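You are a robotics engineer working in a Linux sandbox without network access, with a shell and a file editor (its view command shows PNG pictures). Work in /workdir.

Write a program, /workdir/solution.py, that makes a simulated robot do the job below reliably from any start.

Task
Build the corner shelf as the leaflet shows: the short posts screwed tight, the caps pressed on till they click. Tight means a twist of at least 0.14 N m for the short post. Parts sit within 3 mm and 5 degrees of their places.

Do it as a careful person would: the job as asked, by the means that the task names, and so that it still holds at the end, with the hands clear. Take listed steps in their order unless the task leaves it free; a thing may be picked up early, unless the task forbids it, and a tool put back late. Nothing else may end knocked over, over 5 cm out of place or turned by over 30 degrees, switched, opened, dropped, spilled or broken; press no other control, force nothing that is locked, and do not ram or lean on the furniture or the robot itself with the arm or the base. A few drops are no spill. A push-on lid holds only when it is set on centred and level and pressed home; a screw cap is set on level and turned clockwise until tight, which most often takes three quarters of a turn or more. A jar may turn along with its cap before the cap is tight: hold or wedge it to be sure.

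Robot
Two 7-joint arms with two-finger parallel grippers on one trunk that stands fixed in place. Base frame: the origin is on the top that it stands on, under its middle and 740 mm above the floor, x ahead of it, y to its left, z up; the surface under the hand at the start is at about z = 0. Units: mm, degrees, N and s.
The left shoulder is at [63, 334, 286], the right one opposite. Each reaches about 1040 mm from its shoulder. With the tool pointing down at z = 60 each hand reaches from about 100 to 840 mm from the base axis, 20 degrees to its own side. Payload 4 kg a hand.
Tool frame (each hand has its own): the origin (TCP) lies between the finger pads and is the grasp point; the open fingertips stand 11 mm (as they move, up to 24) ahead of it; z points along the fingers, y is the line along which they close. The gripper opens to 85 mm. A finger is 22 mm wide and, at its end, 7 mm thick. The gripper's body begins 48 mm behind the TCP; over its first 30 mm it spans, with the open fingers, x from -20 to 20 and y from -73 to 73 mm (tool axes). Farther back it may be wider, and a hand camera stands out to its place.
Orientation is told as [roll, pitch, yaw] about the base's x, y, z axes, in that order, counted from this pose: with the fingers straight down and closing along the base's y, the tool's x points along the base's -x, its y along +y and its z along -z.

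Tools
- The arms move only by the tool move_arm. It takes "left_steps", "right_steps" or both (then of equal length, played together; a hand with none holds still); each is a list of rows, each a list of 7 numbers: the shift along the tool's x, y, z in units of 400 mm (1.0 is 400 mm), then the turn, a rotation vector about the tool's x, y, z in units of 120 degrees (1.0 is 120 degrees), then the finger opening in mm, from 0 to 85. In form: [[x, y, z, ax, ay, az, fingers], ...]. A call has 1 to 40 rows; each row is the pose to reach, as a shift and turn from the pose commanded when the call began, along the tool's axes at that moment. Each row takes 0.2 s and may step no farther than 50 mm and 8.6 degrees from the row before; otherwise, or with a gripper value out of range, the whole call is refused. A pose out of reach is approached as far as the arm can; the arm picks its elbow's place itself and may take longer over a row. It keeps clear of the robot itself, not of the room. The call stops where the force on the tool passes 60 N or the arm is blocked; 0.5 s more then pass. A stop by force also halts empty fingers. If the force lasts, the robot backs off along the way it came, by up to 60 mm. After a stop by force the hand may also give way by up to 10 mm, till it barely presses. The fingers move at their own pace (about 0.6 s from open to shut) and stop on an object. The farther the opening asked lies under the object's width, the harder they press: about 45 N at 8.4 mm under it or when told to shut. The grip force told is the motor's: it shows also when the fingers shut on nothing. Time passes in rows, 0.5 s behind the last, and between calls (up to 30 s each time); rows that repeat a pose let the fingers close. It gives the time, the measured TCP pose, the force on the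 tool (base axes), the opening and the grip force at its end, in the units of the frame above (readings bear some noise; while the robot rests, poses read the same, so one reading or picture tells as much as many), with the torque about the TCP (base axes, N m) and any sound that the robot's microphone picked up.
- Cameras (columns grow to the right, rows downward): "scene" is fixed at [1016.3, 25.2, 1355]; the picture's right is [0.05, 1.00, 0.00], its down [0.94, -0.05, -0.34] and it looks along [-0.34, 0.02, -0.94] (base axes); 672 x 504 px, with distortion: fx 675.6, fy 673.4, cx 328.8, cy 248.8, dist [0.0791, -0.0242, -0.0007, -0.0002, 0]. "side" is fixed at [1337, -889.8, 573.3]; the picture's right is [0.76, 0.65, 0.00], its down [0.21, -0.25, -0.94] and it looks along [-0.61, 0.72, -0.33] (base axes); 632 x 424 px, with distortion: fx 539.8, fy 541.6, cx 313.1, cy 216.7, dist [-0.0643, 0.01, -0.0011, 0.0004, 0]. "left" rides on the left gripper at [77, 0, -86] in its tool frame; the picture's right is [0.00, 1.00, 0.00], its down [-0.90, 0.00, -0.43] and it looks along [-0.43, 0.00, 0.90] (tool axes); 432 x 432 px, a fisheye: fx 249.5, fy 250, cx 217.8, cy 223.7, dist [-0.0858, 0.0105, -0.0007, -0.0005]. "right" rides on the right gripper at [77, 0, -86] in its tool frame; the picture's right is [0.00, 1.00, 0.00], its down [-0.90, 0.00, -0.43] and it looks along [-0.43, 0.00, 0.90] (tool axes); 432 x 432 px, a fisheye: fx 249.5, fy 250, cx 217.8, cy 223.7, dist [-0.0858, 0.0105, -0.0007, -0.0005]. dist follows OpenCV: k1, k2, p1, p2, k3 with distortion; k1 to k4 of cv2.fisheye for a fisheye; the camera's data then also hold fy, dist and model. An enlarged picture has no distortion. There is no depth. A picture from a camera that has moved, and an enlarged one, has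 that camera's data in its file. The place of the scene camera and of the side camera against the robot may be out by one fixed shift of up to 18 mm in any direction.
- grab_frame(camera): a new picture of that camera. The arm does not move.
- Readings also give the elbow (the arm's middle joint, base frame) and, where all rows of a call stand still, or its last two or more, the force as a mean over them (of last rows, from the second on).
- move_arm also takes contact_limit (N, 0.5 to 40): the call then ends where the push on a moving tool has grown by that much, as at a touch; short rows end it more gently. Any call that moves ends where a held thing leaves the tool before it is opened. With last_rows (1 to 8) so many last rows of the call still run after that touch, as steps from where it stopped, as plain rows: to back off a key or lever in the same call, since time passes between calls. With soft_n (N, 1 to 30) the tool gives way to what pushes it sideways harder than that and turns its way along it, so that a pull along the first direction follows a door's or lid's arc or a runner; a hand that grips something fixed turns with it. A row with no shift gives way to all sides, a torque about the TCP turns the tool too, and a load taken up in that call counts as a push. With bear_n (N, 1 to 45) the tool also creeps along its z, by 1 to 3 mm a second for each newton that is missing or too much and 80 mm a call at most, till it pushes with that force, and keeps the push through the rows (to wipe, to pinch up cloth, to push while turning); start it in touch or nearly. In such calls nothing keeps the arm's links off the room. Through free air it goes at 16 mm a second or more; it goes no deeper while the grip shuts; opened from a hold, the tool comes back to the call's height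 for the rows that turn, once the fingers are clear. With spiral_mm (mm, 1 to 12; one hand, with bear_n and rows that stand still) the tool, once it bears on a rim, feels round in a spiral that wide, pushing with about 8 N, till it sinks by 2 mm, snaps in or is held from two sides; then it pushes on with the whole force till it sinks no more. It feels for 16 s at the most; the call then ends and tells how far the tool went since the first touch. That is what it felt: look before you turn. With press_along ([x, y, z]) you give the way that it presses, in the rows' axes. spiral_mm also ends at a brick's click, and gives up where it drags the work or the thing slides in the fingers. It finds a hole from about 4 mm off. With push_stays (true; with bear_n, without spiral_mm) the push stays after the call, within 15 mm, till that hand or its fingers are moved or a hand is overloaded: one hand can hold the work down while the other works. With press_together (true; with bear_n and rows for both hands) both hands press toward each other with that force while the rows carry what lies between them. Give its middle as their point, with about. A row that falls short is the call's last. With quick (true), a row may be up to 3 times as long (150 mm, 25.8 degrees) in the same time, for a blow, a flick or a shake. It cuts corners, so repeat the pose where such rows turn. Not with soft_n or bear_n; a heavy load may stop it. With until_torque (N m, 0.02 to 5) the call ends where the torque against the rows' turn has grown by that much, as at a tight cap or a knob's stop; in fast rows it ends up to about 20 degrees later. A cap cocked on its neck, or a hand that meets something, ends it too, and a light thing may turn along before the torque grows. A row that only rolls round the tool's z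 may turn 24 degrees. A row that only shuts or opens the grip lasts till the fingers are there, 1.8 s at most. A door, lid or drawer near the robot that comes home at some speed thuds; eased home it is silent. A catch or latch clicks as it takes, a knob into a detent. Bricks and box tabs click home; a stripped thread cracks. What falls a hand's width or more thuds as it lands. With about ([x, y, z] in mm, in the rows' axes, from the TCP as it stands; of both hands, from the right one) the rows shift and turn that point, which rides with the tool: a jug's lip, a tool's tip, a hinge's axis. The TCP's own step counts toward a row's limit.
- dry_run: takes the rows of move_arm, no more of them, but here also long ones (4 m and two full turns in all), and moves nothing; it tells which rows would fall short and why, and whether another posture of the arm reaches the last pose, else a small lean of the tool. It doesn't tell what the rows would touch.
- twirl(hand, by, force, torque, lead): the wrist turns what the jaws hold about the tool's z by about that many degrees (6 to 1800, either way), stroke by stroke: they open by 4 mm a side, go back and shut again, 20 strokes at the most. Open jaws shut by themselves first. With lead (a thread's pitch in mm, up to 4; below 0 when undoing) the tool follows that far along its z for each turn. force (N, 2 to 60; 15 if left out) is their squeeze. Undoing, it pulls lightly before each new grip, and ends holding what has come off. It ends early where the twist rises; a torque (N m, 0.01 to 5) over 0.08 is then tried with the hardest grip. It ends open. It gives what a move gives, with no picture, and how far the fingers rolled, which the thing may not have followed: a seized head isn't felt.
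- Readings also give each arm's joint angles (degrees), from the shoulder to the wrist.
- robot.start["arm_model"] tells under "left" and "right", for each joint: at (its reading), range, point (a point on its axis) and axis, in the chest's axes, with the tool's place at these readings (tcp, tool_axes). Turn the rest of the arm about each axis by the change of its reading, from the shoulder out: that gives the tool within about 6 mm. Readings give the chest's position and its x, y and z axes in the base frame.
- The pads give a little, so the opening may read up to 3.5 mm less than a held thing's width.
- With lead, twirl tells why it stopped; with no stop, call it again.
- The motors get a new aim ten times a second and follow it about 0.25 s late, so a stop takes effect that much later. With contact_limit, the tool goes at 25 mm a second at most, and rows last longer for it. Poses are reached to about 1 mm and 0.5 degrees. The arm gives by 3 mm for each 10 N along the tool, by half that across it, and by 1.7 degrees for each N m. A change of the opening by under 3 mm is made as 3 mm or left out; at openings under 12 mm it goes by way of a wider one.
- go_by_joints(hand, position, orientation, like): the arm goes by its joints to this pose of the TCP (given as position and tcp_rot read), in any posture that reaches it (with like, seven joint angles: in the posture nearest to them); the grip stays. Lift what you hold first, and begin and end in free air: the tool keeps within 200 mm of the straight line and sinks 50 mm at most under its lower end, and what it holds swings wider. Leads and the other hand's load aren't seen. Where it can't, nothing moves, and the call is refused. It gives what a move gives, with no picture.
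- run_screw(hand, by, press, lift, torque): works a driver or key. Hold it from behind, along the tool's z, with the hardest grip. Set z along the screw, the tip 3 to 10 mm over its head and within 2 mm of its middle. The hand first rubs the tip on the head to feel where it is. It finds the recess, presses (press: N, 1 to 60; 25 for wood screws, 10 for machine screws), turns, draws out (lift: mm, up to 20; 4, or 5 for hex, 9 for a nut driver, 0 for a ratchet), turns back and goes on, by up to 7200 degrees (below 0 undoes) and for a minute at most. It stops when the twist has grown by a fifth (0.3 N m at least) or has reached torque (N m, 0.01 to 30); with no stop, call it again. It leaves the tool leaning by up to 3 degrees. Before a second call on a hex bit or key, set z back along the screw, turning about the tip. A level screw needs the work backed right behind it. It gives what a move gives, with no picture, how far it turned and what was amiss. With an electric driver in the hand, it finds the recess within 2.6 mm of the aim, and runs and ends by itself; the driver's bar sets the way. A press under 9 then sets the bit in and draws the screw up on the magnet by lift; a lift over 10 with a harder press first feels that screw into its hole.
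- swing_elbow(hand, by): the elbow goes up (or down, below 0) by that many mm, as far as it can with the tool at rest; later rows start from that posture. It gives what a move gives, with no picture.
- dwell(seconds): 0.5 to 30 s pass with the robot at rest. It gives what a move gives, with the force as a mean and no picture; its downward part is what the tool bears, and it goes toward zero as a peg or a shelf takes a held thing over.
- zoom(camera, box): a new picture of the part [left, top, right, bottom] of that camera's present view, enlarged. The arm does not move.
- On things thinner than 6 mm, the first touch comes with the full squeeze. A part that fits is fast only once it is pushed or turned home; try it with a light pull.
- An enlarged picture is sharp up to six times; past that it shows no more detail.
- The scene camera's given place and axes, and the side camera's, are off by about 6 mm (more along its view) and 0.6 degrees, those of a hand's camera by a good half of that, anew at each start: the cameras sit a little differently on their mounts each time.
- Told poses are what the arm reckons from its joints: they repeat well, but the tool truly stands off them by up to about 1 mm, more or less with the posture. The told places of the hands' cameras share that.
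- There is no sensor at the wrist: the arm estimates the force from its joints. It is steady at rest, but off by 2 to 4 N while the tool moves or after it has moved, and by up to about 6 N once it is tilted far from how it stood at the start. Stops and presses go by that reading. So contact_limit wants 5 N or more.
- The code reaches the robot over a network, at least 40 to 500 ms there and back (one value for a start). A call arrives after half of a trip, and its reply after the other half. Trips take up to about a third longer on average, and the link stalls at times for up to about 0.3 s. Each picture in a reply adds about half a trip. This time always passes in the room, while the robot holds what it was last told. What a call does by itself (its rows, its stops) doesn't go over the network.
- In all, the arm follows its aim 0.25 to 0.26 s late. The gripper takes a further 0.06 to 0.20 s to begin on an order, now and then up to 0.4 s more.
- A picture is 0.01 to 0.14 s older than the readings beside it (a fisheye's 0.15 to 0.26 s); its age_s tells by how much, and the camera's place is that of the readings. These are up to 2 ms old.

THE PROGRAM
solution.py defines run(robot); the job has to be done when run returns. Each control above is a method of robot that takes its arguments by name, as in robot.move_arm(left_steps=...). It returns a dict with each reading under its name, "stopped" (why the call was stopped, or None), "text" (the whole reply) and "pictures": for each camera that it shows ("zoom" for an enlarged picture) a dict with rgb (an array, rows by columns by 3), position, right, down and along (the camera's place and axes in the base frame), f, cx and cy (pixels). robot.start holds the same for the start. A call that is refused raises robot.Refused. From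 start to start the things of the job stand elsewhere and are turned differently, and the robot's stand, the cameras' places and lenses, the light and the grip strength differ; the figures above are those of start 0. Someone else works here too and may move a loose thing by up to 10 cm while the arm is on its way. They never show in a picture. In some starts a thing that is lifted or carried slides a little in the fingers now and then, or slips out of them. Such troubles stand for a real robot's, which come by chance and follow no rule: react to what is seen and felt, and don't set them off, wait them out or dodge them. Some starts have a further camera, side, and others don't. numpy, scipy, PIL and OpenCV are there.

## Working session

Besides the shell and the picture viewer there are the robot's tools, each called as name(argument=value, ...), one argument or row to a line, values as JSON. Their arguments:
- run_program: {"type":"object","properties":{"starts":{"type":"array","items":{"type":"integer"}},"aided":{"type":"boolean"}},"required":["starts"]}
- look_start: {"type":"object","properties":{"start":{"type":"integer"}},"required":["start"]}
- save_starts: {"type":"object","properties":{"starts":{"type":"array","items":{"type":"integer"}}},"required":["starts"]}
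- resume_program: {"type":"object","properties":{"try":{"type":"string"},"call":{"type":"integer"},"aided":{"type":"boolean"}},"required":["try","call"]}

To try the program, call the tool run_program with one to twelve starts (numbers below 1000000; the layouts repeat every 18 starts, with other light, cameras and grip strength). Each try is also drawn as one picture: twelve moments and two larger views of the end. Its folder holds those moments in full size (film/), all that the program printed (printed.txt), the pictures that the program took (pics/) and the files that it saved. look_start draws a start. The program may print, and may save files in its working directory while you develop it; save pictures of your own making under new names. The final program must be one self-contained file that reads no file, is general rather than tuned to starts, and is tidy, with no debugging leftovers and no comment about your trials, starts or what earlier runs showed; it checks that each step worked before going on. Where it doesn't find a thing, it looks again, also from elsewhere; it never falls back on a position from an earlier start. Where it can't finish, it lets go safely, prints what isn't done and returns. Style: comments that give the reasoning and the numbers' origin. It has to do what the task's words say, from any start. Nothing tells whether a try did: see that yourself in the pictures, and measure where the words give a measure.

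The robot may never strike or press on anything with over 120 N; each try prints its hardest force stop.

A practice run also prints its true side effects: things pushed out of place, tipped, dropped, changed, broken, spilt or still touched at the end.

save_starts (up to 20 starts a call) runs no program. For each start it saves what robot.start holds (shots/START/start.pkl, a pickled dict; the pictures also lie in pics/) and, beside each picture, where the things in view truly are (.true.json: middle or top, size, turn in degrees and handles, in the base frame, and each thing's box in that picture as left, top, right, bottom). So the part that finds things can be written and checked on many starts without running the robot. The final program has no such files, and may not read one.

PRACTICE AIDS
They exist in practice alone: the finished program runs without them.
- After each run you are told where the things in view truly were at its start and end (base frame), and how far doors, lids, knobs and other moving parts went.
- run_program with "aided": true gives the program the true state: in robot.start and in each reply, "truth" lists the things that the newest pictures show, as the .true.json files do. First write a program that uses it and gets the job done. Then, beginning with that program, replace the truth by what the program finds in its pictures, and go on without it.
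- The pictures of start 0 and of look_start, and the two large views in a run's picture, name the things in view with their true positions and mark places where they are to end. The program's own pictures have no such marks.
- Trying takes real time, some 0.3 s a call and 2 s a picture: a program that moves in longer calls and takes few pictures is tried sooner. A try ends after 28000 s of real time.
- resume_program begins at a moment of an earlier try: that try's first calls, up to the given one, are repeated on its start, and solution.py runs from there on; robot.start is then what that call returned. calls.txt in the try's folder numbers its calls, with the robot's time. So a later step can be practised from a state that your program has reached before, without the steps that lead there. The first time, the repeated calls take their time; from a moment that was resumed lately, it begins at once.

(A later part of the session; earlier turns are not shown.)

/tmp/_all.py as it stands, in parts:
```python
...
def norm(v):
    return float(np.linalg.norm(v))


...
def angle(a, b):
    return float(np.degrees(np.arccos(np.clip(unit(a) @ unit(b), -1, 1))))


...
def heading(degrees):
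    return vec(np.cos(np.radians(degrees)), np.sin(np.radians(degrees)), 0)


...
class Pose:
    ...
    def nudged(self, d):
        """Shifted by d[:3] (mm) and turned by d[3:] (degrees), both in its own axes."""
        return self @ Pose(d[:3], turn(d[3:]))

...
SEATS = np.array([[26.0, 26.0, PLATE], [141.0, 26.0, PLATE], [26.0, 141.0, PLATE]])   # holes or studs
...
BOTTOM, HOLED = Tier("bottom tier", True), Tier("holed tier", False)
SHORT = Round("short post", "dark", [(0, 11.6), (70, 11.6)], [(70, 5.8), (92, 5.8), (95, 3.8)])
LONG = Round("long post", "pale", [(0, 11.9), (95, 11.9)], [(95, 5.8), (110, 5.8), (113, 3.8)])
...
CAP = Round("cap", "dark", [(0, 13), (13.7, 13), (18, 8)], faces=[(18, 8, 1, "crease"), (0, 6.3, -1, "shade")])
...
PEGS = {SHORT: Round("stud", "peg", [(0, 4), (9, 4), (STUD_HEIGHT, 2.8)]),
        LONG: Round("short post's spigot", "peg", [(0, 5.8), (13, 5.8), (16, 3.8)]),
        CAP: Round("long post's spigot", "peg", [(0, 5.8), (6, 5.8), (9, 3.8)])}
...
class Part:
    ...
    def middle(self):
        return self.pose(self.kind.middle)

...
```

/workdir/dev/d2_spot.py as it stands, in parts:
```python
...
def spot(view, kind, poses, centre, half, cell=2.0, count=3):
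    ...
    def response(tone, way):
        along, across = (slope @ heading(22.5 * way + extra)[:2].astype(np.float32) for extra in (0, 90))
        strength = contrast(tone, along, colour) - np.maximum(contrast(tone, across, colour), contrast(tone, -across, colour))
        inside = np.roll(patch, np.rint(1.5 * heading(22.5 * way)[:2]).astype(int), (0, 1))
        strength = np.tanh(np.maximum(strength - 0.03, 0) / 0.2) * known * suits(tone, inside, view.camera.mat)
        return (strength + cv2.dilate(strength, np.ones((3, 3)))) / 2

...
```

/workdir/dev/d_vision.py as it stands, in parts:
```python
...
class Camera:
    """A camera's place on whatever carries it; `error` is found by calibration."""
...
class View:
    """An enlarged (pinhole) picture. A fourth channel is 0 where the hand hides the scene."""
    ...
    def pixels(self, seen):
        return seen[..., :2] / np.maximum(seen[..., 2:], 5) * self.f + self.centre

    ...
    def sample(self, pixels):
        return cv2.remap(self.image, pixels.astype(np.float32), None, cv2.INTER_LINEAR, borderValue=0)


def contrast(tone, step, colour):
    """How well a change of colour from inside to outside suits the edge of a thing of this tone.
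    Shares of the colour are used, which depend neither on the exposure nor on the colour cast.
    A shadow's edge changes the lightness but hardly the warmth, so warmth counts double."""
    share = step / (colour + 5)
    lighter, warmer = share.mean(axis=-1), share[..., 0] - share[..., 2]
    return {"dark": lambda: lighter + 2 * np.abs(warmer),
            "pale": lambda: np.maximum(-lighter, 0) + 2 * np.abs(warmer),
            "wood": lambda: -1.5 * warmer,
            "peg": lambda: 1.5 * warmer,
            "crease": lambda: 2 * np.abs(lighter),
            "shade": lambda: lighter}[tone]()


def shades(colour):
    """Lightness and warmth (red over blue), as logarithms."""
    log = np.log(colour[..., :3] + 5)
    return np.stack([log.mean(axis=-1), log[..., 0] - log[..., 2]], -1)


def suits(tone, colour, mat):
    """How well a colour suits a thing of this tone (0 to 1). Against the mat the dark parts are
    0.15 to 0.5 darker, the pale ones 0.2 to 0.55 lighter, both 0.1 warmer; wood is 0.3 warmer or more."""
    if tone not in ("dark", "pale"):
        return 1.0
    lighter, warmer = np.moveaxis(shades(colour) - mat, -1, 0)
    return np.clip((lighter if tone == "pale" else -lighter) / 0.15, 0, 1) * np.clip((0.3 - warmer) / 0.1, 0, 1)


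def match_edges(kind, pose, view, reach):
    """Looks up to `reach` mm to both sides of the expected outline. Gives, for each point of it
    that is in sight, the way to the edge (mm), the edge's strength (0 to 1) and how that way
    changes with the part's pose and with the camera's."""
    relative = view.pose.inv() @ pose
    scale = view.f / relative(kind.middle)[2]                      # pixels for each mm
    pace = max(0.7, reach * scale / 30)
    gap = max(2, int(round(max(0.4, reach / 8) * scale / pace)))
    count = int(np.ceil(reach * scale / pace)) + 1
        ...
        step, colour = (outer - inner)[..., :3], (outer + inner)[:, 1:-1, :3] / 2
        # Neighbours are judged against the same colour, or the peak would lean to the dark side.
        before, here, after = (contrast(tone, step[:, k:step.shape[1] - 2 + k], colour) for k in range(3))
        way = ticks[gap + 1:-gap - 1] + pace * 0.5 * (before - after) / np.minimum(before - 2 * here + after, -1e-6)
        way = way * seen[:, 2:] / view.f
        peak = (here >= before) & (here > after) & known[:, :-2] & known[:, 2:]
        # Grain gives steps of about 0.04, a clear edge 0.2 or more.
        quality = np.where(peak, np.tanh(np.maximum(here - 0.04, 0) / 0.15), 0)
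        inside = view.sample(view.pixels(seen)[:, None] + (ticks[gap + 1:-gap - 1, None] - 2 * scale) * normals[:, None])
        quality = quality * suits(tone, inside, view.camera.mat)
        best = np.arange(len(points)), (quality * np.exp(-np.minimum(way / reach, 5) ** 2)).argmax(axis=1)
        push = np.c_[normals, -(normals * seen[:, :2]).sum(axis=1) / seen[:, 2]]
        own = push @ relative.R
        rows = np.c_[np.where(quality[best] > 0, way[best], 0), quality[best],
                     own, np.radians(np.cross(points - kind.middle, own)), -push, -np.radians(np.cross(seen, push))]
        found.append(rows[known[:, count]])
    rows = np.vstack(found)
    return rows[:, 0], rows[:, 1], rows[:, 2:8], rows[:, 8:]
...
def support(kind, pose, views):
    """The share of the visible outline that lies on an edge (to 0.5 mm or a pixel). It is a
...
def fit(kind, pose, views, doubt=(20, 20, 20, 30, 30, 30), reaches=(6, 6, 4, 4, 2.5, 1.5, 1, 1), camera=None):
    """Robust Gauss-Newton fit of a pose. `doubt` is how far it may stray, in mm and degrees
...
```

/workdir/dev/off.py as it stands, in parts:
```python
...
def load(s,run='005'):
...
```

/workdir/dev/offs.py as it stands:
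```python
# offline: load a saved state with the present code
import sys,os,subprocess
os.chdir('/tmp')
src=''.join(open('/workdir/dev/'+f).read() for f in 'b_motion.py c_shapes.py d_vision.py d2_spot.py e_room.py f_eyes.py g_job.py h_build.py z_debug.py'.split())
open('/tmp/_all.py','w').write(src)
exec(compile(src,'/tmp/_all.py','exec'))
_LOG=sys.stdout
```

```bash
cd /workdir && cat dev/off2.py; cat > /tmp/t.py <<'E'
exec(open('/workdir/dev/offs.py').read())
import pickle
V,items=pickle.load(open('/workdir/runs/017_start1/dbg/011_inspect.pkl','rb'))
print(len(V))
ims=[cv2.resize(v[0][...,2::-1],(672,504)) for v in V[:3:2]]
import glob
f=sorted(glob.glob('/workdir/runs/017_start1/film/*'));print(f)
cv2.imwrite('/tmp/m.png',np.hstack(ims))
E
python3 /tmp/t.py
```

```text
import sys,pickle,time,glob; sys.path.insert(0,'/workdir')
from mont import mont
for f in ('b_motion','c_shapes','d_vision','d2_spot','e_room','f_eyes'): exec(compile(open(f'/workdir/dev/{f}.py').read(),f,'exec'))
np.set_printoptions(precision=2,suppress=True,linewidth=170)
def mkview(cam,image,f,centre,p,R):
    v=View.__new__(View); v.camera,v.image,v.f,v.centre,v.carrier=cam,image.astype(np.float32),f,centre,Pose(p,R); return v
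def mkcam(p,R,e,m):
    k=Camera.__new__(Camera); k.told,k.error,k.mat=Pose(p,R),e,m; return k
def sweep(s):
    out,c,T=pickle.load(open(glob.glob(f'/workdir/runs/0[01][09]_start{s}/sweep.pkl')[0],'rb')); cams={h:mkcam(*x) for h,x in c.items()}
    return [(n,cen,[mkview(cams[n],*v) for v in V],Pose(p,R)) for n,cen,V,p,R in out],T
def draw(v,items,gain=1):
    im=(v.image[...,2::-1]*gain).clip(0,255).astype(np.uint8).copy(); im[v.image[...,3]<0.5,2]//=2
    for kind,pose in items:
        rel=v.pose.inv()@pose
        for P,N,t in kind.edges(rel.inv().p,lambda q:v.pixels(rel(q))):
            if len(P):
                for u in v.pixels(rel(P)): cv2.circle(im,tuple(int(a) for a in np.clip(u*16,-1e6,1e6)),10,(0,0,255),-1,cv2.LINE_AA,4)
    return im
6
['/workdir/runs/017_start1/film/00_584s.png', '/workdir/runs/017_start1/film/01_617s.png', '/workdir/runs/017_start1/film/02_686s.png', '/workdir/runs/017_start1/film/03_767s.png', '/workdir/runs/017_start1/film/04_877s.png', '/workdir/runs/017_start1/film/05_925s.png', '/workdir/runs/017_start1/film/06_1026s.png', '/workdir/runs/017_start1/film/07_1082s.png', '/workdir/runs/017_start1/film/08_1201s.png', '/workdir/runs/017_start1/film/09_1266s.png', '/workdir/runs/017_start1/film/10_1404s.png', '/workdir/runs/017_start1/film/11_1405s.png']
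```

View /tmp/m.png

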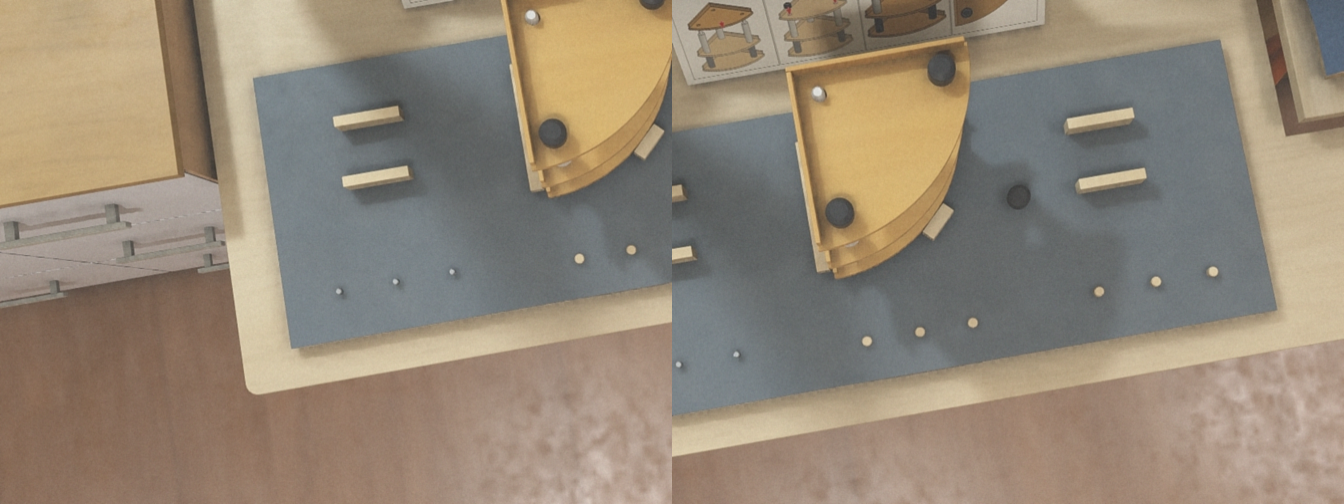

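```bash
cd /workdir && cat > /tmp/t.py <<'E'
exec(open('/workdir/dev/offs.py').read())
import pickle
V,items=pickle.load(open('/workdir/runs/017_start1/dbg/011_inspect.pkl','rb'))
def bp(v,px,z):
    im,f,c,p,R,tp,tR,e,m=v
    cam=Pose(p,R)@Pose(tp,tR).nudged(e)
    px=np.array(px,float)*im.shape[1]/672
    d=cam.R@np.r_[(px-c)/f,1]; return cam.p+d*(z-cam.p[2])/d[2]-(365,-20,0)
for px in [(333,117),(399,106),(400,114),(335,124),(343,176),(409,166),(410,173),(344,183)]: print(bp(V[0],px,40))
for px in [(1065,119),(1132,108),(1133,115),(1066,126),(1079,179),(1145,168),(1146,176),(1080,186)]: print(bp(V[2],(px[0]-672,px[1]),40))
print('table corner',bp(V[0],(246,395),0),'edge',bp(V[2],(600,353),0))
E
python3 /tmp/t.py
```

```text
[  39.9 -222.3   40. ]
[  40.2 -146.6   40. ]
[  49.5 -146.9   40. ]
[  48.3 -221.2   40. ]
[ 108.9 -220.8   40. ]
[ 110.4 -145.7   40. ]
[ 118.5 -145.8   40. ]
[ 117.  -220.8   40. ]
[ 39.  286.5  40. ]
[ 39.4 362.9  40. ]
[ 47.5 362.4  40. ]
[ 47.1 286.1  40. ]
[108.9 289.1  40. ]
[109.3 363.9  40. ]
[118.4 363.2  40. ]
[116.9 288.7  40. ]
table corner [ 332.6 -377.9    0. ] edge [335.8 476.2   0. ]
```

```bash
cd /workdir && cat dev/t_rec.py; cat >> dev/offs.py <<'E'
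import pickle,glob
KN={k.name:k for k in (BOTTOM,HOLED,SHORT,LONG,CAP)}
def dbg(path):
    V,items=pickle.load(open(glob.glob('/workdir/runs/'+path+'*.pkl')[0],'rb')); out=[]
    for im,f,c,p,R,tp,tR,e,m in V:
        cam=Camera.__new__(Camera); cam.told,cam.error,cam.mat=Pose(tp,tR),e,m
        v=View.__new__(View); v.camera,v.f,v.centre,v.carrier=cam,f,c,Pose(p,R); v.raw=im[...,:3]
        v.image=np.dstack([cv2.GaussianBlur(im[...,:3].astype(np.float32),(0,0),1.0),(im[...,3]>127).astype(np.float32)]); out.append(v)
    return out,[Part(KN[n],Pose(p,R)) for n,p,R in items]
E
cat > /tmp/t.py <<'E'
exec(open('/workdir/dev/offs.py').read())
for f in ('015*/dbg/012','015*/dbg/018','016*/dbg/009','016*/dbg/010','016*/dbg/026','017*/dbg/005','017*/dbg/010'):
    V,P=dbg(f); top=max([p for p in P if isinstance(p.kind,Tier) and abs(p.middle[1]-52)<20],key=lambda p:p.middle[2])
    kind={0:SHORT,1:LONG,2:CAP}[int(top.pose.p[2]//100)]; out=[]
    for k,s in enumerate(SEATS):
        there=any(p.kind is kind and norm(p.pose.p-top.pose(s))<5 for p in P)
        pose=fit(kind,top.pose@Pose(s),V[k::3],(1,1,3,2,2,1),(4,3,2,1.5,1,1))
        peg=fit(PEGS[kind],top.pose@Pose(s),V[k::3],(2,2,.5,.1,.1,.1),(4,3,2,1.5,1,1))
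        out.append('%s %.2f %s t%.1f peg %.2f'%('Y' if there else '-',support(kind,pose,V[k::3]),pose.p-top.pose(s),angle(pose.axis,Z),support(PEGS[kind],peg,V[k::3])))
    print(f,kind.name[:5],' | '.join(out))
E
python3 /tmp/t.py; python3 - <<'E'
p='/workdir/dev/d_vision.py'; s=open(p).read()
a=s.index('def suits('); b=s.index('def match_edges')
s=s[:a]+'''def suits(tone, inside, outside, mat):
    """How well the colours at an edge suit a thing of this tone (0 to 1). Against the mat the dark parts
    are 0.15 to 0.5 darker, the pale ones 0.2 to 0.55 lighter, both 0.1 warmer; wood is 0.3 warmer or more.
    Next to wood the glossy parts mirror it, but still stay cooler than it."""
    if tone not in ("dark", "pale"):
        return 1.0
    (light, warm), (light_out, warm_out) = (np.moveaxis(shades(colour) - mat, -1, 0) for colour in (inside, outside))
    plain = ramp(light if tone == "pale" else -light, 0, 0.15) * ramp(warm, 0.3, 0.2)
    mirroring = ramp(light if tone == "pale" else light_out - light, 0, 0.15) * ramp(warm, 0.1, 0.2) * ramp(warm_out - warm, 0.05, 0.15)
    return np.maximum(plain, mirroring)


'''+s[b:]
s=s.replace('''def contrast(''','''def ramp(value, low, high):
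    return np.clip((value - low) / (high - low), 0, 1)


def contrast(''')
s=s.replace('''        inside = view.sample(view.pixels(seen)[:, None] + (ticks[gap + 1:-gap - 1, None] - 2 * scale) * normals[:, None])
        quality = quality * suits(tone, inside, view.camera.mat)''','''        sides = (view.sample(view.pixels(seen)[:, None] + (ticks[gap + 1:-gap - 1, None] + off * scale) * normals[:, None]) for off in (-2, 2))
        quality = quality * suits(tone, *sides, view.camera.mat)''')
open(p,'w').write(s)
p='/workdir/dev/d2_spot.py'; s=open(p).read()
s=s.replace('''        inside = np.roll(patch, np.rint(1.5 * heading(22.5 * way)[:2]).astype(int), (0, 1))
''','''        sides = (np.roll(patch, np.rint(off * heading(22.5 * way)[:2]).astype(int), (0, 1)) for off in (1.5, -1.5))
''').replace("suits(tone, inside, view.camera.mat)","suits(tone, *sides, view.camera.mat)")
open(p,'w').write(s)
E
python3 /tmp/t.py
```

```text
exec(open('/workdir/dev/off.py').read())
exec(sys.argv[1])
for s in map(int,sys.argv[2:]):
    S,cams=load(s); T=S[0]['truth']; t0=time.time()
    b=Pose(np.array([t['centre'] for t in T if t['name'].startswith('stud')][0])-[85,85,9]); tiers=[Part(BOTTOM,b)]+[Part(HOLED,b+[0,y,17]) for y in(-255,255)]
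    for h in ('left','right'): fit(BOTTOM,b,[p['v'] for p in S if p['tag']=='base' and p['hand']==h],(20,20,.3,.2,.2,5),(10,8,6,4,3,2,1.5,1,1),cams[h])
    room=Room(tiers[0]); room.parts+=tiers[1:]
    P=[p for p in S if p['tag'] in('short post','post cap')]; line_=[]
    for p,q in zip(P[::2],P[1::2]):
        V=[p['v'].without(tiers),q['v'].without(tiers)]; c=np.array(p['truth']['centre']); found=[]
        for kind in (SHORT,CAP): found+=readings(room,kind,V,vec(*c[:2],15),30)
        found.sort(key=lambda x:-x[0]); a,f=found[0]
        o=next(((a,g) for a,g in found if g.kind is not f.kind or norm(f.middle-g.middle)>4 or angle(f.pose.axis,g.pose.axis)>15),(0,f))
        line_.append('%s%d %.2f d%.1f t%d /%.2f'%(f.kind.name[0],p['truth']['tilt'],a,norm(f.middle-c),f.tilt,o[0]))
    print(s,round(time.time()-t0),' | '.join(line_))
015*/dbg/012 short Y 0.33 [-0.1  0.   1.3] t0.1 peg 0.00 | - 0.00 [-0.  0.  0.] t0.4 peg 0.37 | - 0.00 [-0. -0.  0.] t0.4 peg 0.59
015*/dbg/018 short Y 0.35 [0.3 0.2 1.7] t0.3 peg 0.00 | Y 0.39 [0.4 0.2 1. ] t0.4 peg 0.00 | - 0.00 [-0. -0. -0.] t0.2 peg 0.57
016*/dbg/009 short Y 0.31 [-0.1  0.2  1.4] t0.2 peg 0.00 | Y 0.50 [ 1.2 -0.2  0.9] t1.1 peg 0.00 | Y 0.58 [0.9 0.9 1. ] t1.2 peg 0.00
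016*/dbg/010 short Y 0.31 [0.1 0.5 1.5] t0.6 peg 0.00 | Y 0.29 [ 0.6 -0.1  1.3] t0.7 peg 0.00 | Y 0.44 [-0.   1.1  0.9] t0.6 peg 0.00
016*/dbg/026 long  Y 0.54 [-0.4 -0.1  1.1] t0.1 peg 0.00 | Y 0.50 [-0.6  0.6  0.3] t0.2 peg 0.00 | Y 0.60 [-1.5  0.4  0.4] t0.2 peg 0.00
017*/dbg/005 cap - 0.06 [ 0.1 -0.2  0.3] t0.2 peg 0.53 | Y 0.74 [-0.6  0.2  0.8] t0.4 peg 0.00 | - 0.06 [0.  0.5 0.2] t0.5 peg 0.39
017*/dbg/010 cap - 0.06 [-0.1 -0.1  1.2] t0.5 peg 0.48 | Y 0.75 [-0.1 -0.   0.3] t0.3 peg 0.00 | Y 0.58 [-0.4 -0.1  0.6] t0.3 peg 0.00
015*/dbg/012 short Y 0.56 [-0.1 -0.   1.1] t0.1 peg 0.00 | - 0.00 [0. 0. 0.] t0.4 peg 0.37 | - 0.00 [-0. -0. -0.] t0.4 peg 0.59
015*/dbg/018 short Y 0.55 [-0.3  0.5  1.5] t0.4 peg 0.00 | Y 0.60 [-0.1  0.2  0.8] t0.2 peg 0.00 | - 0.00 [-0. -0.  0.] t0.3 peg 0.57
016*/dbg/009 short Y 0.53 [ 0.  -0.8  0.9] t0.7 peg 0.00 | Y 0.60 [0.5 0.5 0.3] t0.5 peg 0.00 | Y 0.73 [-0.1 -0.3  0.9] t0.3 peg 0.00
016*/dbg/010 short Y 0.52 [-0.8  0.5  1.2] t0.5 peg 0.00 | Y 0.56 [ 0.2 -0.1  0.5] t0.2 peg 0.00 | Y 0.62 [ 0.  -0.5  0.9] t0.6 peg 0.00
016*/dbg/026 long  Y 0.82 [-0.5 -0.1  1.2] t0.0 peg 0.00 | Y 0.70 [-0.7  0.6  0.2] t0.1 peg 0.00 | Y 0.88 [-1.3 -0.   1.3] t0.1 peg 0.00
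017*/dbg/005 cap - 0.06 [ 0.1 -0.2  0.4] t0.2 peg 0.53 | Y 0.82 [-0.5  0.2  0.8] t0.4 peg 0.00 | - 0.06 [0.  0.5 0.3] t0.5 peg 0.39
017*/dbg/010 cap - 0.06 [-0.1 -0.1  1.2] t0.5 peg 0.48 | Y 0.83 [-0.1  0.1  0.3] t0.6 peg 0.00 | Y 0.71 [-0.5 -0.1  0.5] t0.0 peg 0.00
```

```bash
cd /workdir && time python3 dev/t_rec.py "pass" 0 5 9 2>&1 | cut -c1-260
```

```text
0 9 s90 0.61 d1.8 t89 /0.47 | s90 0.75 d0.4 t90 /0.59 | s90 0.62 d0.4 t91 /0.41 | c0 0.75 d0.8 t0 /0.38 | c0 0.78 d0.6 t0 /0.39 | c0 0.77 d0.5 t0 /0.42
5 9 s90 0.92 d0.2 t89 /0.67 | s90 0.73 d1.3 t90 /0.55 | c0 0.81 d0.9 t0 /0.38 | s90 0.83 d1.2 t90 /0.68 | c0 0.77 d1.6 t0 /0.42 | c0 0.72 d0.3 t0 /0.40
9 9 s90 0.55 d0.8 t89 /0.39 | s79 0.77 d1.0 t79 /0.62 | s90 0.44 d0.9 t90 /0.30 | c0 0.71 d0.6 t0 /0.40 | c41 0.73 d1.2 t40 /0.53 | c0 0.77 d0.5 t0 /0.40
real	0m29.119s
user	0m28.380s
sys	0m0.492s
```

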